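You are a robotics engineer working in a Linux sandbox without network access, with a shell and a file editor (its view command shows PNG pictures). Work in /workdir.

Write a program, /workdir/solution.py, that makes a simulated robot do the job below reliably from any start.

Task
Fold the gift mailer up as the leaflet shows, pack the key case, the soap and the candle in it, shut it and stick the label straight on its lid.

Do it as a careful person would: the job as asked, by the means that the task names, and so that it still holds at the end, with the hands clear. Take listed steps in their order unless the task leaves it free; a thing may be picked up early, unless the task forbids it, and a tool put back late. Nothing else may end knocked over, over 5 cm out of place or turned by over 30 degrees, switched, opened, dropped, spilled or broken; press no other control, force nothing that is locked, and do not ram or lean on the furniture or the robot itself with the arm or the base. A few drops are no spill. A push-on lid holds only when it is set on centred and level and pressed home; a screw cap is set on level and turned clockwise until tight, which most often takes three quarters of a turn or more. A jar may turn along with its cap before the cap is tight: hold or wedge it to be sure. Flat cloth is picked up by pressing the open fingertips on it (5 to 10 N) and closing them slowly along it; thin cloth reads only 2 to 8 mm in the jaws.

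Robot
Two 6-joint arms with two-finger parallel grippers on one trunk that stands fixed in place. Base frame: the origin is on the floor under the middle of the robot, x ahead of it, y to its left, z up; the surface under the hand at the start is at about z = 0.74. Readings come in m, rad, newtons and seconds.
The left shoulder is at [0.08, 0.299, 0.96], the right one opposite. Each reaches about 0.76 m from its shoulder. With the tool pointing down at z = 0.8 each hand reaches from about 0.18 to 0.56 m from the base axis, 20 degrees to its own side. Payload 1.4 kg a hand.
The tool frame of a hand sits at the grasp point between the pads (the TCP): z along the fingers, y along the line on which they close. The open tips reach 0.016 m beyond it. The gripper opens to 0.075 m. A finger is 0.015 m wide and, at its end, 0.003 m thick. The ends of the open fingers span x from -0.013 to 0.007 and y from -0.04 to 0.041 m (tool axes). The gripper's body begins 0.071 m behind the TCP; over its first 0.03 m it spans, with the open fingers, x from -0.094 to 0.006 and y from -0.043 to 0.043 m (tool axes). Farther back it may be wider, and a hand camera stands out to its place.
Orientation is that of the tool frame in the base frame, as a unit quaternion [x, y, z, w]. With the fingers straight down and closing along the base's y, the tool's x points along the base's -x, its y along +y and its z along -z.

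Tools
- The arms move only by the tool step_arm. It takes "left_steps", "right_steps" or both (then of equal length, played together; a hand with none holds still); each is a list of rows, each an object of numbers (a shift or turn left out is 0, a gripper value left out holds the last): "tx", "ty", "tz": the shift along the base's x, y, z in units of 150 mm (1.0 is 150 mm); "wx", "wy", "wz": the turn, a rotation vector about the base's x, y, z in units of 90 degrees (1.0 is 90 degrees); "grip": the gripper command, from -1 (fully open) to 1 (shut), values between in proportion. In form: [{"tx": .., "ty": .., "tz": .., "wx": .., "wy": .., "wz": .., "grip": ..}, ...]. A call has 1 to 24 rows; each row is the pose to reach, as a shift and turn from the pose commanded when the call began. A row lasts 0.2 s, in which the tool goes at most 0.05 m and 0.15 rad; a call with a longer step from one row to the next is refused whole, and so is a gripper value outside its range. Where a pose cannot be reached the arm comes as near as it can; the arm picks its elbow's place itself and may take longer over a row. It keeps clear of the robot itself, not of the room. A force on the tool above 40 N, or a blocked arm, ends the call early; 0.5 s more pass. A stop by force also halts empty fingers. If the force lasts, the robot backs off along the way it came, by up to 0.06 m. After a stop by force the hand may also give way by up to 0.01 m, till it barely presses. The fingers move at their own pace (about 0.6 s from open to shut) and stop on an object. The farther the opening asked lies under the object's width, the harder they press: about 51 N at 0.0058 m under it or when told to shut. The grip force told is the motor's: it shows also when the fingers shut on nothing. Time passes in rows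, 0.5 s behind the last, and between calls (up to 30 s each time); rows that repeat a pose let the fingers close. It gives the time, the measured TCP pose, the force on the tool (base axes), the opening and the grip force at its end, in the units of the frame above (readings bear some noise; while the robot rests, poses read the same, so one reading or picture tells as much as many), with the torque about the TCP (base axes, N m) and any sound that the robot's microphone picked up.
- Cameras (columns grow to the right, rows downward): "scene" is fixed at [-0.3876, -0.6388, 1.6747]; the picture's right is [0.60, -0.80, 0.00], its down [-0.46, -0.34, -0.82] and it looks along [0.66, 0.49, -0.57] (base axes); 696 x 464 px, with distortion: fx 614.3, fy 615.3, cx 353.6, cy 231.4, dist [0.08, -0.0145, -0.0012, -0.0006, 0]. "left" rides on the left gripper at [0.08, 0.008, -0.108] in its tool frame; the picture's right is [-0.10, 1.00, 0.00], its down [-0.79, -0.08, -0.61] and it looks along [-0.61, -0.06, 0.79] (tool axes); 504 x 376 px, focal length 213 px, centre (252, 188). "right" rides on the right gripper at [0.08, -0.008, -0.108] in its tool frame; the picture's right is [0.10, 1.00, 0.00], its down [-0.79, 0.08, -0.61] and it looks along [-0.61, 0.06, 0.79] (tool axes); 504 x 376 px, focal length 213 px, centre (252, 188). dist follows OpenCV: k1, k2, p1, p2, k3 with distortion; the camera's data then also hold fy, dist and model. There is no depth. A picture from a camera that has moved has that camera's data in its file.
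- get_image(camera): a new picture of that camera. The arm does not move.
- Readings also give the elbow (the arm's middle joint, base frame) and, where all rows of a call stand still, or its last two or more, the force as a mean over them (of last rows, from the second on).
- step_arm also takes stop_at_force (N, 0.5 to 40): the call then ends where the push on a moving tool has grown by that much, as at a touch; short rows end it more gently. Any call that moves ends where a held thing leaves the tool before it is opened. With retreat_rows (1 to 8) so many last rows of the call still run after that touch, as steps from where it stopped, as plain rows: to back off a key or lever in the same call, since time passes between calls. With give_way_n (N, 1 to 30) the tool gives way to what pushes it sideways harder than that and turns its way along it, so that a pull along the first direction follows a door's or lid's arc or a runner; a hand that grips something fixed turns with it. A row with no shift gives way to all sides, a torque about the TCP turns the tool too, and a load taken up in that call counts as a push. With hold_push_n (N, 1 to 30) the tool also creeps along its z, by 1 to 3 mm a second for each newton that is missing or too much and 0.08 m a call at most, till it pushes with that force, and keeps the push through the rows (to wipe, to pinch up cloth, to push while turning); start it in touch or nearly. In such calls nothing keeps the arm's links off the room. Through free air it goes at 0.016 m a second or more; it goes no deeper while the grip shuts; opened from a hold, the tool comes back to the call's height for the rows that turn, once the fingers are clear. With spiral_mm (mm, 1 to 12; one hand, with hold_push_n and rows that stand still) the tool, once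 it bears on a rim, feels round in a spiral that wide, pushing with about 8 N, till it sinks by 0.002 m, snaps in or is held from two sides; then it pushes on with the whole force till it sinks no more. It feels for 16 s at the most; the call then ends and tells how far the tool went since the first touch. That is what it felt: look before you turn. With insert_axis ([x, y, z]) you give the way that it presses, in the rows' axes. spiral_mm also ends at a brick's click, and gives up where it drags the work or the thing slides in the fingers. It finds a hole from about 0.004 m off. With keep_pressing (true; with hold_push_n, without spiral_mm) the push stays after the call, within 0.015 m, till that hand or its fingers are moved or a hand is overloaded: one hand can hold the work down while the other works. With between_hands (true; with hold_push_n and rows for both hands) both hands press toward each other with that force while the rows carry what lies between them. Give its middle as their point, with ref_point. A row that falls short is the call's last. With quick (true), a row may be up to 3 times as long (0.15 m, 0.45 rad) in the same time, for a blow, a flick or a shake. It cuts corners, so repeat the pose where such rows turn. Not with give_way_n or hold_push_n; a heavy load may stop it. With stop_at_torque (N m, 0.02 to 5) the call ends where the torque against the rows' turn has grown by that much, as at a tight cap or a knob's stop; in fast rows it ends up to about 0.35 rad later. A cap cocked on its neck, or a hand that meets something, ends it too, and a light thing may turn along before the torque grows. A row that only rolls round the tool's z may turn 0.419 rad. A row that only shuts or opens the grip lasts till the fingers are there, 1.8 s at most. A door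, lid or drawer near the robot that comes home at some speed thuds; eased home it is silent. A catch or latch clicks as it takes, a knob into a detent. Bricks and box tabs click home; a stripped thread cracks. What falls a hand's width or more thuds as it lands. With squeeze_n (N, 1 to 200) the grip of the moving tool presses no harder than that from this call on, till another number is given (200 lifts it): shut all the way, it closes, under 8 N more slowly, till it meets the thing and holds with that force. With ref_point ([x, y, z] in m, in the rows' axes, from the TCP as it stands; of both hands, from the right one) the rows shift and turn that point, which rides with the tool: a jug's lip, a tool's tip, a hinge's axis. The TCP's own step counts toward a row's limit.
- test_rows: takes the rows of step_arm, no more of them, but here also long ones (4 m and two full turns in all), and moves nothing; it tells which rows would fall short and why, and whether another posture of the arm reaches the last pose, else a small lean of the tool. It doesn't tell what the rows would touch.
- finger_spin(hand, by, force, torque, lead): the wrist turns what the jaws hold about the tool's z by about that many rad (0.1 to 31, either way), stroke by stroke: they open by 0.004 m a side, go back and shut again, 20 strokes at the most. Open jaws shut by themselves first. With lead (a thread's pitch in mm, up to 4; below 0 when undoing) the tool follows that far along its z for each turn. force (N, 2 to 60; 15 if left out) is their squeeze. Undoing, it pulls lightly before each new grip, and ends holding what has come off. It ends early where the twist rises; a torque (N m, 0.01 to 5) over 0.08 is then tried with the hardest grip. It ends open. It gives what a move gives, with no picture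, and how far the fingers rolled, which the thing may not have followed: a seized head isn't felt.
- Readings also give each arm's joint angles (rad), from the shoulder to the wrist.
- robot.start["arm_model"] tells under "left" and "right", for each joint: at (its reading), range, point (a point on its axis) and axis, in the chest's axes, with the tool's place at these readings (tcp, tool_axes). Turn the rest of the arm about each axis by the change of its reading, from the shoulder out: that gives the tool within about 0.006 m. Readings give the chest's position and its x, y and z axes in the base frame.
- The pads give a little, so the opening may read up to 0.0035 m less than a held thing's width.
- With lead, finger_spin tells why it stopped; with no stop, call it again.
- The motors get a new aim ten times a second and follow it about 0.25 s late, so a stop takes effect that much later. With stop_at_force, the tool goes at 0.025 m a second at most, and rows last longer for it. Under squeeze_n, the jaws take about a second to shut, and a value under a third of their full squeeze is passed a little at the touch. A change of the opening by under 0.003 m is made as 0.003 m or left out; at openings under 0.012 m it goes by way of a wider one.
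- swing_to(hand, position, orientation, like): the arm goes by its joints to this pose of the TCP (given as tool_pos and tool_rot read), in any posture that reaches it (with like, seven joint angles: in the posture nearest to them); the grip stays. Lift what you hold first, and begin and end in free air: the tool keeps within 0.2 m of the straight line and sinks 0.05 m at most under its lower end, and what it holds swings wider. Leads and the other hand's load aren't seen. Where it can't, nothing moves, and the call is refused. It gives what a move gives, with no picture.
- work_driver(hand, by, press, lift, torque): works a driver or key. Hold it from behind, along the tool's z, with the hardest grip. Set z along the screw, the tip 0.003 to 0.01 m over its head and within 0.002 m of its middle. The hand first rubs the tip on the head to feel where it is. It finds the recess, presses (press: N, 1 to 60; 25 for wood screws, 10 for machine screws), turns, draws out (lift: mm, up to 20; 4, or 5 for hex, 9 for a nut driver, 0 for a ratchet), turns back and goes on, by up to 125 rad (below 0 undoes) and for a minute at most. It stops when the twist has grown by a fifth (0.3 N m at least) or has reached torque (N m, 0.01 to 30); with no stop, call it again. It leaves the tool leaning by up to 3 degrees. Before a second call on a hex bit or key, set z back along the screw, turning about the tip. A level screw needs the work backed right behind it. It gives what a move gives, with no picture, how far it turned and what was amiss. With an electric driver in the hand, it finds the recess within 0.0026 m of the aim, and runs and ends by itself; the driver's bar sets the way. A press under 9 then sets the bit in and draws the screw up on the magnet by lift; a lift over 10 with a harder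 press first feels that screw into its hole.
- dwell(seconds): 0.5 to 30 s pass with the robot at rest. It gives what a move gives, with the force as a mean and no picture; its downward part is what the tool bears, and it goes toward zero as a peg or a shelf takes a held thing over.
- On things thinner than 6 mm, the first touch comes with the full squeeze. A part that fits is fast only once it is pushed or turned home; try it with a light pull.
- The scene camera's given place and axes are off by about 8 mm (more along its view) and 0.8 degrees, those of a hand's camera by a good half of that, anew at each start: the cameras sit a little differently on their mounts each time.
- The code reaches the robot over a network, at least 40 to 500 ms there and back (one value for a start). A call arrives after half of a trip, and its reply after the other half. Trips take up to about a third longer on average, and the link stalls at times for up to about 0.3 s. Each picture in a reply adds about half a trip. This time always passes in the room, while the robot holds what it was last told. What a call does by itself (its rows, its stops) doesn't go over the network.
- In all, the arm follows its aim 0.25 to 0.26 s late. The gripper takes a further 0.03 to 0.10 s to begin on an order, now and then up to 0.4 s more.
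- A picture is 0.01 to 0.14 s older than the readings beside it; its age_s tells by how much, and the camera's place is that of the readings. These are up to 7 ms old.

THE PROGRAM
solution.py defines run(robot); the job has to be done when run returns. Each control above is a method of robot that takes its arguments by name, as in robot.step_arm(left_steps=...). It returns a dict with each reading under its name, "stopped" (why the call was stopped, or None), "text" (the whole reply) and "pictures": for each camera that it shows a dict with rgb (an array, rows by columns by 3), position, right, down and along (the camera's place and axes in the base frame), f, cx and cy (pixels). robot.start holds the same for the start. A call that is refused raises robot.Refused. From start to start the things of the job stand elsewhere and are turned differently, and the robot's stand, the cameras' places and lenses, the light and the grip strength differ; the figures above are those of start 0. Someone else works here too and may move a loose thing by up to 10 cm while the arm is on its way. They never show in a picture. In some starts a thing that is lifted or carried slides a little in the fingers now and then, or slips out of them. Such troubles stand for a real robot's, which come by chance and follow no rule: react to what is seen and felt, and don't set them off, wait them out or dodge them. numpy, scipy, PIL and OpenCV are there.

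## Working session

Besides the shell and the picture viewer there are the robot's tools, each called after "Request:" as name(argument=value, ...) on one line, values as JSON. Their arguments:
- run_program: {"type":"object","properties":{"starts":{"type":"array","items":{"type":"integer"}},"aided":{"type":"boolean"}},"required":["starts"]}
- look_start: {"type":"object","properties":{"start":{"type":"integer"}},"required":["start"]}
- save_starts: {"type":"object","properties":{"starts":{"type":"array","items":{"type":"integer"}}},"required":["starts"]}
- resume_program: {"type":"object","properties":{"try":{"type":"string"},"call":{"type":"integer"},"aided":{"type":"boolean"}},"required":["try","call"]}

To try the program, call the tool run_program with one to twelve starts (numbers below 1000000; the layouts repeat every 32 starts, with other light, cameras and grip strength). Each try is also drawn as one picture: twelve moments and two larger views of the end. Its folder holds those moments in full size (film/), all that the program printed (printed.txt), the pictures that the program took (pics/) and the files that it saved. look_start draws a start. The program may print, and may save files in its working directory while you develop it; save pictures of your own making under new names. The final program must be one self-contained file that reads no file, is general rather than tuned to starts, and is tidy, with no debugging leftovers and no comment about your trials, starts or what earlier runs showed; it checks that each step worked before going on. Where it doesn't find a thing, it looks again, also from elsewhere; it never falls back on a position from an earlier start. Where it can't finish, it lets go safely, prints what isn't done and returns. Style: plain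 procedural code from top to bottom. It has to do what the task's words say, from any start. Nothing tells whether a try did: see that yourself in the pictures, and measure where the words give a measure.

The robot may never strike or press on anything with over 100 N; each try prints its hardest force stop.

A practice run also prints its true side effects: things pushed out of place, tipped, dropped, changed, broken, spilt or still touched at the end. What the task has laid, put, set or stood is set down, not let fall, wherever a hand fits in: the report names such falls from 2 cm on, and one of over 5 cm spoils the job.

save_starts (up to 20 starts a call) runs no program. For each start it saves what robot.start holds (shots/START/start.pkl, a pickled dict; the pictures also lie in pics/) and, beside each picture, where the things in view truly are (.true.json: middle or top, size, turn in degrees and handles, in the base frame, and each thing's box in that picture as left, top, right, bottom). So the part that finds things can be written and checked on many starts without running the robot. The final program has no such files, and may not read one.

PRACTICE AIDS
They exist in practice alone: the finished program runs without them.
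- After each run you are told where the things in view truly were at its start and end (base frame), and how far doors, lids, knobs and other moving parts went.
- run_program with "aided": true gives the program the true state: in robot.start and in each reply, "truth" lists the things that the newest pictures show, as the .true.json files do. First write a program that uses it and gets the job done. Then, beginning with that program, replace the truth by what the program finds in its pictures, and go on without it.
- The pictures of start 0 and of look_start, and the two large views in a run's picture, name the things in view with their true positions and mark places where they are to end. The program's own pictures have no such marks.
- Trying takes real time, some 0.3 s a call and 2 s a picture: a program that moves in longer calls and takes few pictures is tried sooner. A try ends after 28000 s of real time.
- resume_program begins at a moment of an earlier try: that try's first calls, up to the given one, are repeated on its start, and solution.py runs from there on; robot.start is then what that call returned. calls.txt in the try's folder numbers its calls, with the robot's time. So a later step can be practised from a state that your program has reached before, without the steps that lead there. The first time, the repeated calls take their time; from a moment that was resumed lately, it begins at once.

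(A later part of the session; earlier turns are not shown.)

Request:
run_program(starts=[146,154,155,159,140,139,145,131,128,134,157,148], aided=true)

```text
start 146: the program ran to its end; ended at 873 s after 434 calls; force stops 0; side effects: none; picture: runs/066_start146/film.png
truly, at the start (base frame, m): gift mailer middle [0.457, -0.085, 0.741], turned -44.0 degrees; key case middle [0.525, 0.188, 0.748], turned -87.0 degrees; gift mailer inside top [0.46, -0.082, 0.743], turned -44.0 degrees; soap middle [0.395, 0.202, 0.748], turned -121.0 degrees; candle middle [0.408, 0.318, 0.749], turned 171.0 degrees; label middle [0.521, -0.437, 0.815], turned -88.0 degrees; gift mailer left front ear middle [0.321, -0.07, 0.741], turned to -0.0 degrees (shut 90.0, open 0.0); gift mailer front wall middle [0.397, -0.146, 0.741], turned to 0.0 degrees (shut 90.0, open 0.0); gift mailer left outer wall middle [0.369, 0.001, 0.741], turned to -0.0 degrees (shut 90.0, open 0.0); gift mailer left wall top middle [0.342, 0.027, 0.741], turned to -0.0 degrees (shut 90.0, open 0.0); gift mailer right front ear middle [0.475, -0.221, 0.741], turned to -0.0 degrees (shut 90.0, open 0.0); gift mailer left inner wall middle [0.315, 0.053, 0.741], turned to -0.0 degrees (shut 90.0, open 0.0); gift mailer left back ear middle [0.439, 0.051, 0.741], turned to 0.0 degrees (shut 90.0, open 0.0); gift mailer right outer wall middle [0.545, -0.171, 0.741], turned to -0.0 degrees (shut 90.0, open 0.0); gift mailer back wall middle [0.517, -0.024, 0.741], turned to -0.0 degrees (shut 90.0, open 0.0); gift mailer right wall top middle [0.572, -0.198, 0.741], turned to -0.0 degrees (shut 90.0, open 0.0)
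truly, at the end (base frame, m): label middle [0.442, 0.044, 0.81], turned -59.0 degrees; gift mailer left wall top middle [0.387, 0.135, 0.81], turned to 92.0 degrees (shut 90.0, open 0.0); label feeder middle [0.558, -0.435, 0.777], turned -88.0 degrees; gift mailer left outer wall middle [0.385, 0.137, 0.776], turned to 89.6 degrees (shut 90.0, open 0.0); gift mailer left lid wing middle [0.396, 0.124, 0.784], turned to 102.5 degrees (shut 90.0, open 0.0)
truly, parts that move: gift mailer left front ear turns from 90 (shut) to 0 (open) degrees: -0 at the start, -0 to 172 on the way, 90 at the end; gift mailer front wall turns from 90 (shut) to 0 (open) degrees: 0 at the start, -5.8 to 89.8 on the way, 89.3 at the end; gift mailer left outer wall turns from 90 (shut) to 0 (open) degrees: -0 at the start, -1.4 to 90.6 on the way, 89.6 at the end; gift mailer left wall top turns from 90 (shut) to 0 (open) degrees: -0 at the start, -2.2 to 98.7 on the way, 92 at the end; gift mailer right front ear turns from 90 (shut) to 0 (open) degrees: -0 at the start, -0 to 172 on the way, 89.5 at the end; gift mailer left inner wall turns from 90 (shut) to 0 (open) degrees: -0 at the start, -2.4 to 108.6 on the way, 87.4 at the end; gift mailer left back ear turns from 90 (shut) to 0 (open) degrees: 0 at the start, -49.5 to 172 on the way, 89.7 at the end; gift mailer right outer wall turns from 90 (shut) to 0 (open) degrees: -0 at the start, -1.4 to 90.6 on the way, 89.6 at the end
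The mailer is folded, packed, shut and labelled.

start 154: the program ran to its end; ended at 748 s after 427 calls; force stops 1, the hardest at 40 N; side effects: gift label is still touched; picture: runs/066_start154/film.png
truly, at the start (base frame, m): gift mailer middle [0.459, -0.051, 0.741], turned -14.0 degrees; key case middle [0.605, 0.233, 0.748], turned 132.0 degrees; gift mailer inside top [0.46, -0.047, 0.743], turned -14.0 degrees; soap middle [0.583, 0.386, 0.748], turned 147.0 degrees; candle middle [0.451, 0.36, 0.749], turned 86.0 degrees; label middle [0.463, -0.405, 0.815], turned -86.0 degrees; gift mailer left front ear middle [0.335, -0.108, 0.741], turned to -0.0 degrees (shut 90.0, open 0.0); gift mailer left outer wall middle [0.34, -0.022, 0.741], turned to -0.0 degrees (shut 90.0, open 0.0); gift mailer left wall top middle [0.303, -0.013, 0.741], turned to -0.0 degrees (shut 90.0, open 0.0); gift mailer left inner wall middle [0.267, -0.004, 0.741], turned to -0.0 degrees (shut 90.0, open 0.0); gift mailer front wall middle [0.439, -0.134, 0.741], turned to 0.0 degrees (shut 90.0, open 0.0); gift mailer left back ear middle [0.375, 0.057, 0.741], turned to 0.0 degrees (shut 90.0, open 0.0); gift mailer back wall middle [0.48, 0.033, 0.741], turned to -0.0 degrees (shut 90.0, open 0.0); gift mailer right front ear middle [0.544, -0.159, 0.741], turned to -0.0 degrees (shut 90.0, open 0.0); gift mailer left lid wing middle [0.4, 0.138, 0.741], turned to 0.0 degrees (shut 90.0, open 0.0); gift mailer right outer wall middle [0.579, -0.08, 0.741], turned to -0.0 degrees (shut 90.0, open 0.0)
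truly, at the end (base frame, m): label middle [0.225, -0.45, 0.949], turned 160.0 degrees; label feeder middle [0.5, -0.402, 0.777], turned -86.0 degrees; gift mailer left wall top middle [0.4, 0.131, 0.81], turned to 92.2 degrees (shut 90.0, open 0.0); gift mailer left outer wall middle [0.398, 0.134, 0.776], turned to 89.6 degrees (shut 90.0, open 0.0); gift mailer left lid wing middle [0.408, 0.12, 0.784], turned to 102.3 degrees (shut 90.0, open 0.0)
truly, parts that move: gift mailer left front ear turns from 90 (shut) to 0 (open) degrees: -0 at the start, -0 to 172 on the way, 90 at the end; gift mailer left outer wall turns from 90 (shut) to 0 (open) degrees: -0 at the start, -1.4 to 90.6 on the way, 89.6 at the end; gift mailer left wall top turns from 90 (shut) to 0 (open) degrees: -0 at the start, -2.1 to 98.8 on the way, 92.2 at the end; gift mailer left inner wall turns from 90 (shut) to 0 (open) degrees: -0 at the start, -2.3 to 110.3 on the way, 87.2 at the end; gift mailer front wall turns from 90 (shut) to 0 (open) degrees: 0 at the start, -3.1 to 89.7 on the way, 89.3 at the end; gift mailer left back ear turns from 90 (shut) to 0 (open) degrees: 0 at the start, -47.8 to 171.9 on the way, 89.7 at the end; gift mailer back wall turns from 90 (shut) to 0 (open) degrees: -0 at the start, -0 to 96.3 on the way, 91.1 at the end; gift mailer right front ear turns from 90 (shut) to 0 (open) degrees: -0 at the start, -0 to 172 on the way, 89.5 at the end
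Stopped because stopped in row 11 (right hand): the force on the tool passed its limit at 40 N (the readings are from after the stop); the commanded pose is now the measured one.  Not done: sticking the label on.
[('stick_label', 1854), ('take_label', 1764), ('go', 653), ('move', 649)] 424

start 155: the program ran to its end; ended at 929 s after 449 calls; force stops 0; side effects: none; picture: runs/066_start155/film.png
truly, at the start (base frame, m): gift mailer middle [0.415, -0.041, 0.741], turned -108.0 degrees; key case middle [0.534, 0.4, 0.748], turned -76.0 degrees; gift mailer inside top [0.418, -0.043, 0.743], turned -108.0 degrees; soap middle [0.575, 0.245, 0.748], turned 46.0 degrees; candle middle [0.348, 0.188, 0.749], turned -71.0 degrees; label middle [0.54, -0.373, 0.815], turned -94.0 degrees; gift mailer left front ear middle [0.366, 0.087, 0.741], turned to -0.0 degrees (shut 90.0, open 0.0); gift mailer right front ear middle [0.302, -0.119, 0.741], turned to -0.0 degrees (shut 90.0, open 0.0); gift mailer left wall top middle [0.463, 0.112, 0.741], turned to -0.0 degrees (shut 90.0, open 0.0); gift mailer left inner wall middle [0.474, 0.147, 0.741], turned to -0.0 degrees (shut 90.0, open 0.0); gift mailer left outer wall middle [0.452, 0.076, 0.741], turned to -0.0 degrees (shut 90.0, open 0.0); gift mailer right outer wall middle [0.378, -0.159, 0.741], turned to -0.0 degrees (shut 90.0, open 0.0); gift mailer front wall middle [0.333, -0.016, 0.741], turned to 0.0 degrees (shut 90.0, open 0.0); gift mailer right wall top middle [0.366, -0.195, 0.741], turned to -0.0 degrees (shut 90.0, open 0.0); gift mailer right inner wall middle [0.355, -0.23, 0.741], turned to -0.0 degrees (shut 90.0, open 0.0); gift mailer right back ear middle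 [0.463, -0.169, 0.741], turned to 0.0 degrees (shut 90.0, open 0.0)
truly, at the end (base frame, m): label middle [0.443, 0.045, 0.81], turned -63.0 degrees; gift mailer left wall top middle [0.394, 0.138, 0.81], turned to 91.9 degrees (shut 90.0, open 0.0); label feeder middle [0.577, -0.376, 0.777], turned -94.0 degrees; gift mailer left inner wall middle [0.395, 0.135, 0.777], turned to 87.5 degrees (shut 90.0, open 0.0)
truly, parts that move: gift mailer left front ear turns from 90 (shut) to 0 (open) degrees: -0 at the start, -0 to 172 on the way, 89.5 at the end; gift mailer right front ear turns from 90 (shut) to 0 (open) degrees: -0 at the start, -0 to 172 on the way, 89.5 at the end; gift mailer left wall top turns from 90 (shut) to 0 (open) degrees: -0 at the start, -2.3 to 98.8 on the way, 91.9 at the end; gift mailer left inner wall turns from 90 (shut) to 0 (open) degrees: -0 at the start, -2.4 to 108.1 on the way, 87.5 at the end; gift mailer left outer wall turns from 90 (shut) to 0 (open) degrees: -0 at the start, -1.4 to 90.6 on the way, 89.6 at the end; gift mailer right outer wall turns from 90 (shut) to 0 (open) degrees: -0 at the start, -1.4 to 90.6 on the way, 89.6 at the end; gift mailer front wall turns from 90 (shut) to 0 (open) degrees: 0 at the start, -5.4 to 89.6 on the way, 89.3 at the end; gift mailer right wall top turns from 90 (shut) to 0 (open) degrees: -0 at the start, -0 to 99 on the way, 92 at the end
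The mailer is folded, packed, shut and labelled.

start 159: the program ran to its end; ended at 791 s after 447 calls; force stops 0; side effects: none; picture: runs/066_start159/film.png
truly, at the start (base frame, m): gift mailer middle [0.448, 0.068, 0.741], turned -78.0 degrees; key case middle [0.396, 0.369, 0.748], turned 56.0 degrees; gift mailer inside top [0.452, 0.069, 0.743], turned -78.0 degrees; soap middle [0.513, 0.421, 0.748], turned -156.0 degrees; candle middle [0.664, 0.354, 0.749], turned -163.0 degrees; label middle [0.539, -0.316, 0.815], turned -53.0 degrees; gift mailer right front ear middle [0.387, -0.055, 0.741], turned to -0.0 degrees (shut 90.0, open 0.0); gift mailer front wall middle [0.364, 0.051, 0.741], turned to 0.0 degrees (shut 90.0, open 0.0); gift mailer right outer wall middle [0.473, -0.053, 0.741], turned to -0.0 degrees (shut 90.0, open 0.0); gift mailer left front ear middle [0.343, 0.156, 0.741], turned to -0.0 degrees (shut 90.0, open 0.0); gift mailer left inner wall middle [0.408, 0.262, 0.741], turned to -0.0 degrees (shut 90.0, open 0.0); gift mailer right wall top middle [0.481, -0.09, 0.741], turned to -0.0 degrees (shut 90.0, open 0.0); gift mailer left wall top middle [0.415, 0.225, 0.741], turned to -0.0 degrees (shut 90.0, open 0.0); gift mailer right inner wall middle [0.488, -0.126, 0.741], turned to -0.0 degrees (shut 90.0, open 0.0); gift mailer left outer wall middle [0.423, 0.188, 0.741], turned to -0.0 degrees (shut 90.0, open 0.0); gift mailer right back ear middle [0.553, -0.02, 0.741], turned to 0.0 degrees (shut 90.0, open 0.0)
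truly, at the end (base frame, m): label middle [0.437, 0.042, 0.81], turned -69.0 degrees; gift mailer left wall top middle [0.398, 0.142, 0.81], turned to 91.3 degrees (shut 90.0, open 0.0); gift mailer left outer wall middle [0.397, 0.145, 0.776], turned to 89.6 degrees (shut 90.0, open 0.0); label feeder middle [0.569, -0.294, 0.777], turned -53.0 degrees
truly, parts that move: gift mailer right front ear turns from 90 (shut) to 0 (open) degrees: -0 at the start, -0 to 171 on the way, 89.5 at the end; gift mailer front wall turns from 90 (shut) to 0 (open) degrees: 0 at the start, -5.5 to 89.9 on the way, 89.3 at the end; gift mailer right outer wall turns from 90 (shut) to 0 (open) degrees: -0 at the start, -1.4 to 90.5 on the way, 89.6 at the end; gift mailer left front ear turns from 90 (shut) to 0 (open) degrees: -0 at the start, -0 to 172 on the way, 90 at the end; gift mailer left inner wall turns from 90 (shut) to 0 (open) degrees: -0 at the start, -2.3 to 110.2 on the way, 88 at the end; gift mailer right wall top turns from 90 (shut) to 0 (open) degrees: -0 at the start, -0 to 99 on the way, 91.8 at the end; gift mailer left wall top turns from 90 (shut) to 0 (open) degrees: -0 at the start, -2.1 to 95.8 on the way, 91.3 at the end; gift mailer right inner wall turns from 90 (shut) to 0 (open) degrees: -0 at the start, -0 to 109.3 on the way, 87.6 at the end
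The mailer is folded, packed, shut and labelled.

start 140: the program ran to its end; ended at 1027 s after 592 calls; force stops 0; side effects: none; picture: runs/066_start140/film.png
truly, at the start (base frame, m): gift mailer middle [0.516, 0.061, 0.741], turned 56.0 degrees; key case middle [0.411, 0.34, 0.748], turned 39.0 degrees; gift mailer inside top [0.512, 0.063, 0.743], turned 56.0 degrees; soap middle [0.561, 0.443, 0.748], turned 36.0 degrees; candle middle [0.639, 0.347, 0.749], turned -111.0 degrees; label middle [0.511, -0.317, 0.815], turned -113.0 degrees; gift mailer left back ear middle [0.385, 0.019, 0.741], turned to 0.0 degrees (shut 90.0, open 0.0); gift mailer left inner wall middle [0.405, -0.103, 0.741], turned to -0.0 degrees (shut 90.0, open 0.0); gift mailer left wall top middle [0.425, -0.072, 0.741], turned to -0.0 degrees (shut 90.0, open 0.0); gift mailer left outer wall middle [0.447, -0.041, 0.741], turned to -0.0 degrees (shut 90.0, open 0.0); gift mailer left lid wing middle [0.318, 0.071, 0.741], turned to 0.0 degrees (shut 90.0, open 0.0); gift mailer tuck flap middle [0.308, 0.202, 0.741], turned to -0.0 degrees (shut 90.0, open 0.0); gift mailer lid middle [0.375, 0.156, 0.741], turned to -0.0 degrees (shut 90.0, open 0.0); gift mailer back wall middle [0.444, 0.109, 0.741], turned to -0.0 degrees (shut 90.0, open 0.0); gift mailer right lid wing middle [0.433, 0.241, 0.741], turned to 0.0 degrees (shut 90.0, open 0.0); gift mailer left front ear middle [0.525, -0.076, 0.741], turned to -0.0 degrees (shut 90.0, open 0.0)
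truly, at the end (base frame, m): label middle [0.444, 0.028, 0.81], turned -67.0 degrees; label feeder middle [0.546, -0.332, 0.777], turned -113.0 degrees; gift mailer left wall top middle [0.403, 0.126, 0.81], turned to 91.7 degrees (shut 90.0, open 0.0); gift mailer left outer wall middle [0.401, 0.129, 0.776], turned to 89.6 degrees (shut 90.0, open 0.0)
truly, parts that move: gift mailer left back ear turns from 90 (shut) to 0 (open) degrees: 0 at the start, -43.8 to 172 on the way, 89.5 at the end; gift mailer left inner wall turns from 90 (shut) to 0 (open) degrees: -0 at the start, -1.7 to 110.7 on the way, 87.6 at the end; gift mailer left wall top turns from 90 (shut) to 0 (open) degrees: -0 at the start, -1.6 to 98.3 on the way, 91.7 at the end; gift mailer left outer wall turns from 90 (shut) to 0 (open) degrees: -0 at the start, -1.4 to 90.7 on the way, 89.6 at the end; gift mailer left lid wing turns from 90 (shut) to 0 (open) degrees: 0 at the start, -1.2 to 172 on the way, 102.4 at the end; gift mailer tuck flap turns from 90 (shut) to 0 (open) degrees: -0 at the start, -0 to 114.6 on the way, 88.1 at the end; gift mailer lid turns from 90 (shut) to 0 (open) degrees: -0 at the start, -9.2 to 91.5 on the way, 91.5 at the end; gift mailer back wall turns from 90 (shut) to 0 (open) degrees: -0 at the start, -0.1 to 97.8 on the way, 91.1 at the end
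The mailer is folded, packed, shut and labelled.

start 139: the program ran to its end; ended at 776 s after 455 calls; force stops 0; side effects: none; picture: runs/066_start139/film.png
truly, at the start (base frame, m): gift mailer middle [0.464, 0.027, 0.741], turned -104.0 degrees; key case middle [0.62, 0.368, 0.748], turned 164.0 degrees; gift mailer inside top [0.468, 0.026, 0.743], turned -104.0 degrees; soap middle [0.405, 0.405, 0.748], turned 95.0 degrees; candle middle [0.484, 0.346, 0.749], turned -18.0 degrees; label middle [0.56, -0.335, 0.815], turned -123.0 degrees; gift mailer right front ear middle [0.357, -0.058, 0.741], turned to -0.0 degrees (shut 90.0, open 0.0); gift mailer front wall middle [0.381, 0.047, 0.741], turned to 0.0 degrees (shut 90.0, open 0.0); gift mailer right outer wall middle [0.435, -0.092, 0.741], turned to -0.0 degrees (shut 90.0, open 0.0); gift mailer right wall top middle [0.426, -0.129, 0.741], turned to -0.0 degrees (shut 90.0, open 0.0); gift mailer right inner wall middle [0.418, -0.165, 0.741], turned to -0.0 degrees (shut 90.0, open 0.0); gift mailer left front ear middle [0.407, 0.152, 0.741], turned to -0.0 degrees (shut 90.0, open 0.0); gift mailer right back ear middle [0.521, -0.097, 0.741], turned to 0.0 degrees (shut 90.0, open 0.0); gift mailer back wall middle [0.548, 0.007, 0.741], turned to -0.0 degrees (shut 90.0, open 0.0); gift mailer left outer wall middle [0.493, 0.147, 0.741], turned to -0.0 degrees (shut 90.0, open 0.0); gift mailer left wall top middle [0.502, 0.184, 0.741], turned to -0.0 degrees (shut 90.0, open 0.0)
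truly, at the end (base frame, m): label middle [0.448, 0.036, 0.81], turned -63.0 degrees; gift mailer left wall top middle [0.397, 0.13, 0.81], turned to 91.9 degrees (shut 90.0, open 0.0); gift mailer left outer wall middle [0.395, 0.133, 0.776], turned to 89.6 degrees (shut 90.0, open 0.0); gift mailer left inner wall middle [0.399, 0.127, 0.777], turned to 87.5 degrees (shut 90.0, open 0.0); label feeder middle [0.592, -0.355, 0.777], turned -123.0 degrees
truly, parts that move: gift mailer right front ear turns from 90 (shut) to 0 (open) degrees: -0 at the start, -0 to 172 on the way, 89.9 at the end; gift mailer front wall turns from 90 (shut) to 0 (open) degrees: 0 at the start, -2.9 to 89.9 on the way, 89.3 at the end; gift mailer right outer wall turns from 90 (shut) to 0 (open) degrees: -0 at the start, -1.4 to 90.5 on the way, 89.6 at the end; gift mailer right wall top turns from 90 (shut) to 0 (open) degrees: -0 at the start, -0.2 to 98.7 on the way, 92.7 at the end; gift mailer right inner wall turns from 90 (shut) to 0 (open) degrees: -0 at the start, -0 to 111 on the way, 86.7 at the end; gift mailer left front ear turns from 90 (shut) to 0 (open) degrees: -0 at the start, -0 to 172 on the way, 89.4 at the end; gift mailer right back ear turns from 90 (shut) to 0 (open) degrees: 0 at the start, -23.9 to 167.4 on the way, 89.8 at the end; gift mailer back wall turns from 90 (shut) to 0 (open) degrees: -0 at the start, -0 to 95.7 on the way, 91.1 at the end
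SHORT 202  row 1 (row 1: the arm can't take that pose from this posture; short by 0.0
The mailer is folded, packed, shut and labelled.

start 145: the program ran to its end; ended at 917 s after 481 calls; force stops 0; side effects: none; picture: runs/066_start145/film.png
truly, at the start (base frame, m): gift mailer middle [0.468, 0.063, 0.741], turned -139.0 degrees; key case middle [0.522, 0.274, 0.748], turned 30.0 degrees; gift mailer inside top [0.47, 0.06, 0.743], turned -139.0 degrees; soap middle [0.443, 0.378, 0.748], turned 22.0 degrees; candle middle [0.413, 0.268, 0.749], turned 1.0 degrees; label middle [0.446, -0.336, 0.815], turned -95.0 degrees; gift mailer right inner wall middle [0.318, -0.066, 0.741], turned to -0.0 degrees (shut 90.0, open 0.0); gift mailer right wall top middle [0.346, -0.042, 0.741], turned to -0.0 degrees (shut 90.0, open 0.0); gift mailer right outer wall middle [0.375, -0.018, 0.741], turned to -0.0 degrees (shut 90.0, open 0.0); gift mailer right front ear middle [0.331, 0.056, 0.741], turned to -0.0 degrees (shut 90.0, open 0.0); gift mailer right back ear middle [0.442, -0.071, 0.741], turned to 0.0 degrees (shut 90.0, open 0.0); gift mailer front wall middle [0.412, 0.128, 0.741], turned to 0.0 degrees (shut 90.0, open 0.0); gift mailer right lid wing middle [0.501, -0.132, 0.741], turned to 0.0 degrees (shut 90.0, open 0.0); gift mailer back wall middle [0.524, -0.002, 0.741], turned to -0.0 degrees (shut 90.0, open 0.0); gift mailer lid middle [0.579, -0.066, 0.741], turned to -0.0 degrees (shut 90.0, open 0.0); gift mailer left front ear middle [0.494, 0.197, 0.741], turned to -0.0 degrees (shut 90.0, open 0.0)
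truly, at the end (base frame, m): label middle [0.437, 0.032, 0.81], turned -63.0 degrees; label feeder middle [0.484, -0.339, 0.777], turned -95.0 degrees; gift mailer left wall top middle [0.391, 0.126, 0.81], turned to 92.4 degrees (shut 90.0, open 0.0); gift mailer left outer wall middle [0.389, 0.129, 0.776], turned to 89.6 degrees (shut 90.0, open 0.0); gift mailer left lid wing middle [0.399, 0.115, 0.784], turned to 102.4 degrees (shut 90.0, open 0.0)
truly, parts that move: gift mailer right inner wall turns from 90 (shut) to 0 (open) degrees: -0 at the start, -0 to 109.1 on the way, 86.5 at the end; gift mailer right wall top turns from 90 (shut) to 0 (open) degrees: -0 at the start, -0 to 99.1 on the way, 92.8 at the end; gift mailer right outer wall turns from 90 (shut) to 0 (open) degrees: -0 at the start, -1.4 to 90.6 on the way, 89.6 at the end; gift mailer right front ear turns from 90 (shut) to 0 (open) degrees: -0 at the start, -0 to 172 on the way, 90 at the end; gift mailer right back ear turns from 90 (shut) to 0 (open) degrees: 0 at the start, -14.1 to 172 on the way, 90 at the end; gift mailer front wall turns from 90 (shut) to 0 (open) degrees: 0 at the start, -6.7 to 90 on the way, 89.3 at the end; gift mailer right lid wing turns from 90 (shut) to 0 (open) degrees: 0 at the start, 0 to 172 on the way, 103.1 at the end; gift mailer back wall turns from 90 (shut) to 0 (open) degrees: -0 at the start, -0.1 to 97.9 on the way, 91.1 at the end
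The mailer is folded, packed, shut and labelled.

start 131: the program ran to its end; ended at 815 s after 444 calls; force stops 0; side effects: none; picture: runs/066_start131/film.png
truly, at the start (base frame, m): gift mailer middle [0.372, -0.022, 0.741], turned -97.0 degrees; key case middle [0.589, 0.3, 0.748], turned -3.0 degrees; gift mailer inside top [0.376, -0.023, 0.743], turned -97.0 degrees; soap middle [0.569, 0.208, 0.748], turned 38.0 degrees; candle middle [0.601, 0.417, 0.749], turned 88.0 degrees; label middle [0.491, -0.403, 0.815], turned -60.0 degrees; gift mailer front wall middle [0.287, -0.011, 0.741], turned to -0.0 degrees (shut 90.0, open 0.0); gift mailer right front ear middle [0.275, -0.118, 0.741], turned to -0.0 degrees (shut 90.0, open 0.0); gift mailer right outer wall middle [0.357, -0.144, 0.741], turned to -0.0 degrees (shut 90.0, open 0.0); gift mailer left front ear middle [0.302, 0.095, 0.741], turned to -0.0 degrees (shut 90.0, open 0.0); gift mailer right wall top middle [0.352, -0.182, 0.741], turned to -0.0 degrees (shut 90.0, open 0.0); gift mailer right inner wall middle [0.347, -0.218, 0.741], turned to -0.0 degrees (shut 90.0, open 0.0); gift mailer left outer wall middle [0.388, 0.1, 0.741], turned to -0.0 degrees (shut 90.0, open 0.0); gift mailer back wall middle [0.458, -0.033, 0.741], turned to -0.0 degrees (shut 90.0, open 0.0); gift mailer right back ear middle [0.442, -0.14, 0.741], turned to 0.0 degrees (shut 90.0, open 0.0); gift mailer left wall top middle [0.393, 0.137, 0.741], turned to -0.0 degrees (shut 90.0, open 0.0)
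truly, at the end (base frame, m): label middle [0.436, 0.042, 0.81], turned -56.0 degrees; label feeder middle [0.524, -0.385, 0.777], turned -60.0 degrees; gift mailer left wall top middle [0.379, 0.13, 0.81], turned to 91.6 degrees (shut 90.0, open 0.0); gift mailer left outer wall middle [0.377, 0.133, 0.776], turned to 89.6 degrees (shut 90.0, open 0.0); gift mailer left lid wing middle [0.388, 0.12, 0.784], turned to 102.5 degrees (shut 90.0, open 0.0)
truly, parts that move: gift mailer front wall turns from 90 (shut) to 0 (open) degrees: -0 at the start, -5.1 to 90 on the way, 89.3 at the end; gift mailer right front ear turns from 90 (shut) to 0 (open) degrees: -0 at the start, -0 to 172 on the way, 89.5 at the end; gift mailer right outer wall turns from 90 (shut) to 0 (open) degrees: -0 at the start, -1.2 to 90.5 on the way, 89.6 at the end; gift mailer left front ear turns from 90 (shut) to 0 (open) degrees: -0 at the start, -3.6 to 172 on the way, 89.8 at the end; gift mailer right wall top turns from 90 (shut) to 0 (open) degrees: -0 at the start, -0 to 99 on the way, 91.8 at the end; gift mailer right inner wall turns from 90 (shut) to 0 (open) degrees: -0 at the start, -0 to 111.2 on the way, 87.6 at the end; gift mailer left outer wall turns from 90 (shut) to 0 (open) degrees: -0 at the start, -1.2 to 90.5 on the way, 89.6 at the end; gift mailer back wall turns from 90 (shut) to 0 (open) degrees: -0 at the start, -0 to 98.9 on the way, 91.1 at the end
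The mailer is folded, packed, shut and labelled.

start 128: the program ran to its end; ended at 799 s after 423 calls; force stops 0; side effects: none; picture: runs/066_start128/film.png
truly, at the start (base frame, m): gift mailer middle [0.321, 0.067, 0.741], turned -92.0 degrees; key case middle [0.398, 0.435, 0.748], turned -178.0 degrees; gift mailer inside top [0.325, 0.067, 0.743], turned -92.0 degrees; soap middle [0.473, 0.303, 0.748], turned -167.0 degrees; candle middle [0.578, 0.404, 0.749], turned -177.0 degrees; label middle [0.5, -0.338, 0.815], turned -56.0 degrees; gift mailer right front ear middle [0.231, -0.037, 0.741], turned to -0.0 degrees (shut 90.0, open 0.0); gift mailer right outer wall middle [0.315, -0.056, 0.741], turned to -0.0 degrees (shut 90.0, open 0.0); gift mailer right wall top middle [0.314, -0.094, 0.741], turned to -0.0 degrees (shut 90.0, open 0.0); gift mailer front wall middle [0.235, 0.071, 0.741], turned to -0.0 degrees (shut 90.0, open 0.0); gift mailer right inner wall middle [0.312, -0.13, 0.741], turned to -0.0 degrees (shut 90.0, open 0.0); gift mailer right back ear middle [0.4, -0.044, 0.741], turned to 0.0 degrees (shut 90.0, open 0.0); gift mailer back wall middle [0.407, 0.063, 0.741], turned to -0.0 degrees (shut 90.0, open 0.0); gift mailer left inner wall middle [0.329, 0.265, 0.741], turned to -0.0 degrees (shut 90.0, open 0.0); gift mailer left front ear middle [0.241, 0.178, 0.741], turned to -0.0 degrees (shut 90.0, open 0.0); gift mailer left wall top middle [0.328, 0.228, 0.741], turned to -0.0 degrees (shut 90.0, open 0.0)
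truly, at the end (base frame, m): label middle [0.447, 0.038, 0.81], turned -61.0 degrees; label feeder middle [0.532, -0.316, 0.777], turned -56.0 degrees; cream table lamp middle [0.46, -0.75, 0.777], turned -90.0 degrees
truly, parts that move: gift mailer right front ear turns from 90 (shut) to 0 (open) degrees: -0 at the start, -0 to 172 on the way, 89.5 at the end; gift mailer right outer wall turns from 90 (shut) to 0 (open) degrees: -0 at the start, -1.4 to 90.5 on the way, 89.6 at the end; gift mailer right wall top turns from 90 (shut) to 0 (open) degrees: -0 at the start, -0 to 99 on the way, 91.6 at the end; gift mailer front wall turns from 90 (shut) to 0 (open) degrees: -0 at the start, -3.4 to 89.6 on the way, 89.3 at the end; gift mailer right inner wall turns from 90 (shut) to 0 (open) degrees: -0 at the start, -0 to 110.2 on the way, 87.8 at the end; gift mailer right back ear turns from 90 (shut) to 0 (open) degrees: 0 at the start, -15.8 to 172 on the way, 90 at the end; gift mailer back wall turns from 90 (shut) to 0 (open) degrees: -0 at the start, -0.1 to 97 on the way, 91.1 at the end; gift mailer left inner wall turns from 90 (shut) to 0 (open) degrees: -0 at the start, -2.4 to 110 on the way, 88.1 at the end
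The mailer is folded, packed, shut and labelled.

start 134: the program ran to its end; ended at 796 s after 484 calls; force stops 0; side effects: none; picture: runs/066_start134/film.png
truly, at the start (base frame, m): gift mailer middle [0.352, 0.099, 0.741], turned -125.0 degrees; key case middle [0.255, 0.297, 0.748], turned 90.0 degrees; gift mailer inside top [0.355, 0.097, 0.743], turned -125.0 degrees; soap middle [0.598, 0.379, 0.748], turned -8.0 degrees; candle middle [0.323, 0.426, 0.749], turned -84.0 degrees; label middle [0.284, -0.25, 0.815], turned -116.0 degrees; gift mailer right outer wall middle [0.282, -0.002, 0.741], turned to -0.0 degrees (shut 90.0, open 0.0); gift mailer right wall top middle [0.261, -0.033, 0.741], turned to -0.0 degrees (shut 90.0, open 0.0); gift mailer right front ear middle [0.221, 0.058, 0.741], turned to -0.0 degrees (shut 90.0, open 0.0); gift mailer right inner wall middle [0.24, -0.064, 0.741], turned to -0.0 degrees (shut 90.0, open 0.0); gift mailer right back ear middle [0.361, -0.038, 0.741], turned to 0.0 degrees (shut 90.0, open 0.0); gift mailer front wall middle [0.282, 0.148, 0.741], turned to 0.0 degrees (shut 90.0, open 0.0); gift mailer back wall middle [0.423, 0.05, 0.741], turned to -0.0 degrees (shut 90.0, open 0.0); gift mailer right lid wing middle [0.434, -0.082, 0.741], turned to 0.0 degrees (shut 90.0, open 0.0); gift mailer lid middle [0.492, 0.002, 0.741], turned to -0.0 degrees (shut 90.0, open 0.0); gift mailer left front ear middle [0.344, 0.236, 0.741], turned to -0.0 degrees (shut 90.0, open 0.0)
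truly, at the end (base frame, m): gift mailer middle [0.44, 0.111, 0.741], turned -64.0 degrees; label middle [0.449, 0.093, 0.81], turned -64.0 degrees; label feeder middle [0.318, -0.267, 0.777], turned -116.0 degrees; cream table lamp middle [0.41, -0.7, 0.777], turned -90.0 degrees; gift mailer left wall top middle [0.402, 0.187, 0.81], turned to 92.1 degrees (shut 90.0, open 0.0); gift mailer left outer wall middle [0.401, 0.19, 0.776], turned to 89.6 degrees (shut 90.0, open 0.0); gift mailer left inner wall middle [0.404, 0.184, 0.777], turned to 87.3 degrees (shut 90.0, open 0.0); gift mailer lid middle [0.44, 0.111, 0.808], turned to 91.5 degrees (shut 90.0, open 0.0)
truly, parts that move: gift mailer right outer wall turns from 90 (shut) to 0 (open) degrees: -0 at the start, -1.4 to 90.5 on the way, 89.6 at the end; gift mailer right wall top turns from 90 (shut) to 0 (open) degrees: -0 at the start, -0 to 99 on the way, 92.3 at the end; gift mailer right front ear turns from 90 (shut) to 0 (open) degrees: -0 at the start, -0 to 172 on the way, 89.5 at the end; gift mailer right inner wall turns from 90 (shut) to 0 (open) degrees: -0 at the start, -0 to 107.6 on the way, 87.1 at the end; gift mailer right back ear turns from 90 (shut) to 0 (open) degrees: 0 at the start, -16.3 to 170.5 on the way, 89.9 at the end; gift mailer front wall turns from 90 (shut) to 0 (open) degrees: 0 at the start, -6.4 to 89.6 on the way, 89.3 at the end; gift mailer back wall turns from 90 (shut) to 0 (open) degrees: -0 at the start, -0.1 to 97.2 on the way, 91.1 at the end; gift mailer right lid wing turns from 90 (shut) to 0 (open) degrees: 0 at the start, 0 to 172 on the way, 103.1 at the end
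The mailer is folded, packed, shut and labelled.

start 157: the program ran to its end; ended at 897 s after 497 calls; force stops 0; side effects: none; picture: runs/066_start157/film.png
truly, at the start (base frame, m): gift mailer middle [0.498, -0.004, 0.741], turned 41.0 degrees; key case middle [0.37, 0.426, 0.748], turned 22.0 degrees; gift mailer inside top [0.496, -0.001, 0.743], turned 41.0 degrees; soap middle [0.502, 0.461, 0.748], turned -49.0 degrees; candle middle [0.621, 0.299, 0.749], turned -127.0 degrees; label middle [0.469, -0.273, 0.815], turned -57.0 degrees; gift mailer tuck flap middle [0.333, 0.185, 0.741], turned to -0.0 degrees (shut 90.0, open 0.0); gift mailer right lid wing middle [0.464, 0.191, 0.741], turned to 0.0 degrees (shut 90.0, open 0.0); gift mailer lid middle [0.386, 0.124, 0.741], turned to -0.0 degrees (shut 90.0, open 0.0); gift mailer right back ear middle [0.524, 0.13, 0.741], turned to 0.0 degrees (shut 90.0, open 0.0); gift mailer back wall middle [0.442, 0.061, 0.741], turned to -0.0 degrees (shut 90.0, open 0.0); gift mailer left lid wing middle [0.31, 0.057, 0.741], turned to 0.0 degrees (shut 90.0, open 0.0); label feeder middle [0.501, -0.252, 0.777], turned -57.0 degrees; gift mailer left back ear middle [0.362, -0.011, 0.741], turned to 0.0 degrees (shut 90.0, open 0.0); gift mailer right outer wall middle [0.591, 0.077, 0.741], turned to -0.0 degrees (shut 90.0, open 0.0); gift mailer right wall top middle [0.62, 0.101, 0.741], turned to -0.0 degrees (shut 90.0, open 0.0)
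truly, at the end (base frame, m): label middle [0.446, 0.109, 0.81], turned -61.0 degrees; gift mailer left wall top middle [0.394, 0.204, 0.81], turned to 92.5 degrees (shut 90.0, open 0.0); gift mailer left outer wall middle [0.393, 0.207, 0.776], turned to 89.6 degrees (shut 90.0, open 0.0); gift mailer left inner wall middle [0.396, 0.2, 0.777], turned to 86.8 degrees (shut 90.0, open 0.0); label feeder middle [0.501, -0.252, 0.777], turned -57.0 degrees; gift mailer lid middle [0.435, 0.129, 0.808], turned to 91.5 degrees (shut 90.0, open 0.0); gift mailer front wall middle [0.389, 0.104, 0.776], turned to 89.3 degrees (shut 90.0, open 0.0); gift mailer tuck flap middle [0.392, 0.105, 0.775], turned to 88.1 degrees (shut 90.0, open 0.0)
truly, parts that move: gift mailer tuck flap turns from 90 (shut) to 0 (open) degrees: -0 at the start, -0 to 114.6 on the way, 88.1 at the end; gift mailer right lid wing turns from 90 (shut) to 0 (open) degrees: 0 at the start, 0 to 172 on the way, 103.1 at the end; gift mailer lid turns from 90 (shut) to 0 (open) degrees: -0 at the start, -8.8 to 91.5 on the way, 91.5 at the end; gift mailer right back ear turns from 90 (shut) to 0 (open) degrees: 0 at the start, -27.7 to 172 on the way, 90 at the end; gift mailer back wall turns from 90 (shut) to 0 (open) degrees: -0 at the start, -0 to 96.5 on the way, 91.1 at the end; gift mailer left lid wing turns from 90 (shut) to 0 (open) degrees: 0 at the start, -0.2 to 172 on the way, 102.6 at the end; gift mailer left back ear turns from 90 (shut) to 0 (open) degrees: 0 at the start, -56 to 172 on the way, 89.5 at the end; gift mailer right outer wall turns from 90 (shut) to 0 (open) degrees: -0 at the start, -1.3 to 90.5 on the way, 89.6 at the end
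The mailer is folded, packed, shut and labelled.

start 148: the program ran to its end; ended at 791 s after 536 calls; force stops 0; side effects: none; picture: runs/066_start148/film.png
truly, at the start (base frame, m): gift mailer middle [0.398, -0.003, 0.741], turned -112.0 degrees; key case middle [0.644, 0.333, 0.748], turned 51.0 degrees; gift mailer inside top [0.402, -0.004, 0.743], turned -112.0 degrees; soap middle [0.573, 0.223, 0.748], turned -123.0 degrees; candle middle [0.351, 0.306, 0.749], turned -173.0 degrees; label middle [0.383, -0.386, 0.815], turned -112.0 degrees; label feeder middle [0.418, -0.4, 0.777], turned -112.0 degrees; gift mailer left front ear middle [0.361, 0.129, 0.741], turned to -0.0 degrees (shut 90.0, open 0.0); gift mailer left inner wall middle [0.473, 0.18, 0.741], turned to -0.0 degrees (shut 90.0, open 0.0); gift mailer left wall top middle [0.459, 0.146, 0.741], turned to -0.0 degrees (shut 90.0, open 0.0); gift mailer left outer wall middle [0.445, 0.111, 0.741], turned to -0.0 degrees (shut 90.0, open 0.0); gift mailer front wall middle [0.319, 0.03, 0.741], turned to 0.0 degrees (shut 90.0, open 0.0); gift mailer right inner wall middle [0.323, -0.186, 0.741], turned to -0.0 degrees (shut 90.0, open 0.0); gift mailer left back ear middle [0.517, 0.065, 0.741], turned to 0.0 degrees (shut 90.0, open 0.0); gift mailer right wall top middle [0.337, -0.152, 0.741], turned to -0.0 degrees (shut 90.0, open 0.0); gift mailer right outer wall middle [0.352, -0.116, 0.741], turned to -0.0 degrees (shut 90.0, open 0.0)
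truly, at the end (base frame, m): gift mailer middle [0.46, 0.221, 0.741], turned -104.0 degrees; key case middle [0.478, 0.441, 0.748], turned 24.0 degrees; gift mailer inside top [0.464, 0.22, 0.743], turned -104.0 degrees; candle middle [0.351, 0.45, 0.749], turned -150.0 degrees; label middle [0.383, -0.386, 0.815], turned -112.0 degrees; label feeder middle [0.418, -0.4, 0.777], turned -112.0 degrees; gift mailer left front ear middle [0.452, 0.311, 0.776], turned to 89.6 degrees (shut 90.0, open 0.0); gift mailer left wall top middle [0.481, 0.304, 0.81], turned to 94.0 degrees (shut 90.0, open 0.0); gift mailer front wall middle [0.409, 0.234, 0.776], turned to 87.1 degrees (shut 90.0, open 0.0); gift mailer left outer wall middle [0.482, 0.307, 0.776], turned to 89.6 degrees (shut 90.0, open 0.0); gift mailer left lid wing middle [0.538, 0.307, 0.86], turned to 1.2 degrees (shut 90.0, open 0.0); gift mailer tuck flap middle [0.515, 0.208, 0.941], turned to 0.5 degrees (shut 90.0, open 0.0); gift mailer lid middle [0.513, 0.208, 0.86], turned to -0.7 degrees (shut 90.0, open 0.0); gift mailer right front ear middle [0.411, 0.149, 0.776], turned to 97.4 degrees (shut 90.0, open 0.0); gift mailer back wall middle [0.511, 0.209, 0.776], turned to 88.9 degrees (shut 90.0, open 0.0); gift mailer right lid wing middle [0.488, 0.109, 0.86], turned to 1.0 degrees (shut 90.0, open 0.0)
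truly, parts that move: gift mailer left front ear turns from 90 (shut) to 0 (open) degrees: -0 at the start, -0.8 to 172 on the way, 89.6 at the end; gift mailer left inner wall turns from 90 (shut) to 0 (open) degrees: -0 at the start, -2.5 to 110.5 on the way, 85.4 at the end; gift mailer left wall top turns from 90 (shut) to 0 (open) degrees: -0 at the start, -2.3 to 98.9 on the way, 94 at the end; gift mailer left outer wall turns from 90 (shut) to 0 (open) degrees: -0 at the start, -1.4 to 90.5 on the way, 89.6 at the end; gift mailer front wall turns from 90 (shut) to 0 (open) degrees: 0 at the start, -5 to 90.1 on the way, 87.1 at the end; gift mailer right inner wall turns from 90 (shut) to 0 (open) degrees: -0 at the start, -0 to 1.7 on the way, 0.7 at the end; gift mailer left back ear turns from 90 (shut) to 0 (open) degrees: 0 at the start, -56.5 to 172 on the way, 89.5 at the end; gift mailer right wall top turns from 90 (shut) to 0 (open) degrees: -0 at the start, -0 to 1.9 on the way, 0.7 at the end
OPEN [-174 91 0|-0 -0 -19] lfe=90 li=85/90 ri=1/90 ro=0/90 rt=1/90 fr=87 ba=89/92 rfe=97/90 rbe=96/90
OPEN [-173 92 0|-0 -0 -19] lfe=90 li=85/90 ri=1/90 ro=0/90 rt=1/90 fr=87 ba=89/92 rfe=97/90 rbe=96/90
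OPEN [-172 91 0|-0 -0 -19] lfe=90 li=85/90 ri=1/90 ro=0/90 rt=1/90 fr=87 ba=89/92 rfe=97/90 rbe=96/90
OPEN [-170 91 0|-0 -0 -19] lfe=90 li=85/90 ri=1/90 ro=0/90 rt=1/90 fr=87 ba=89/92 rfe=97/90 rbe=96/90
Stopped because the right wall springs open.  Not done: folding the mailer, packing the gifts, shutting the lid, sticking the label on.
[('fold_box', 1369), ('fold_side', 1319)] 533
```

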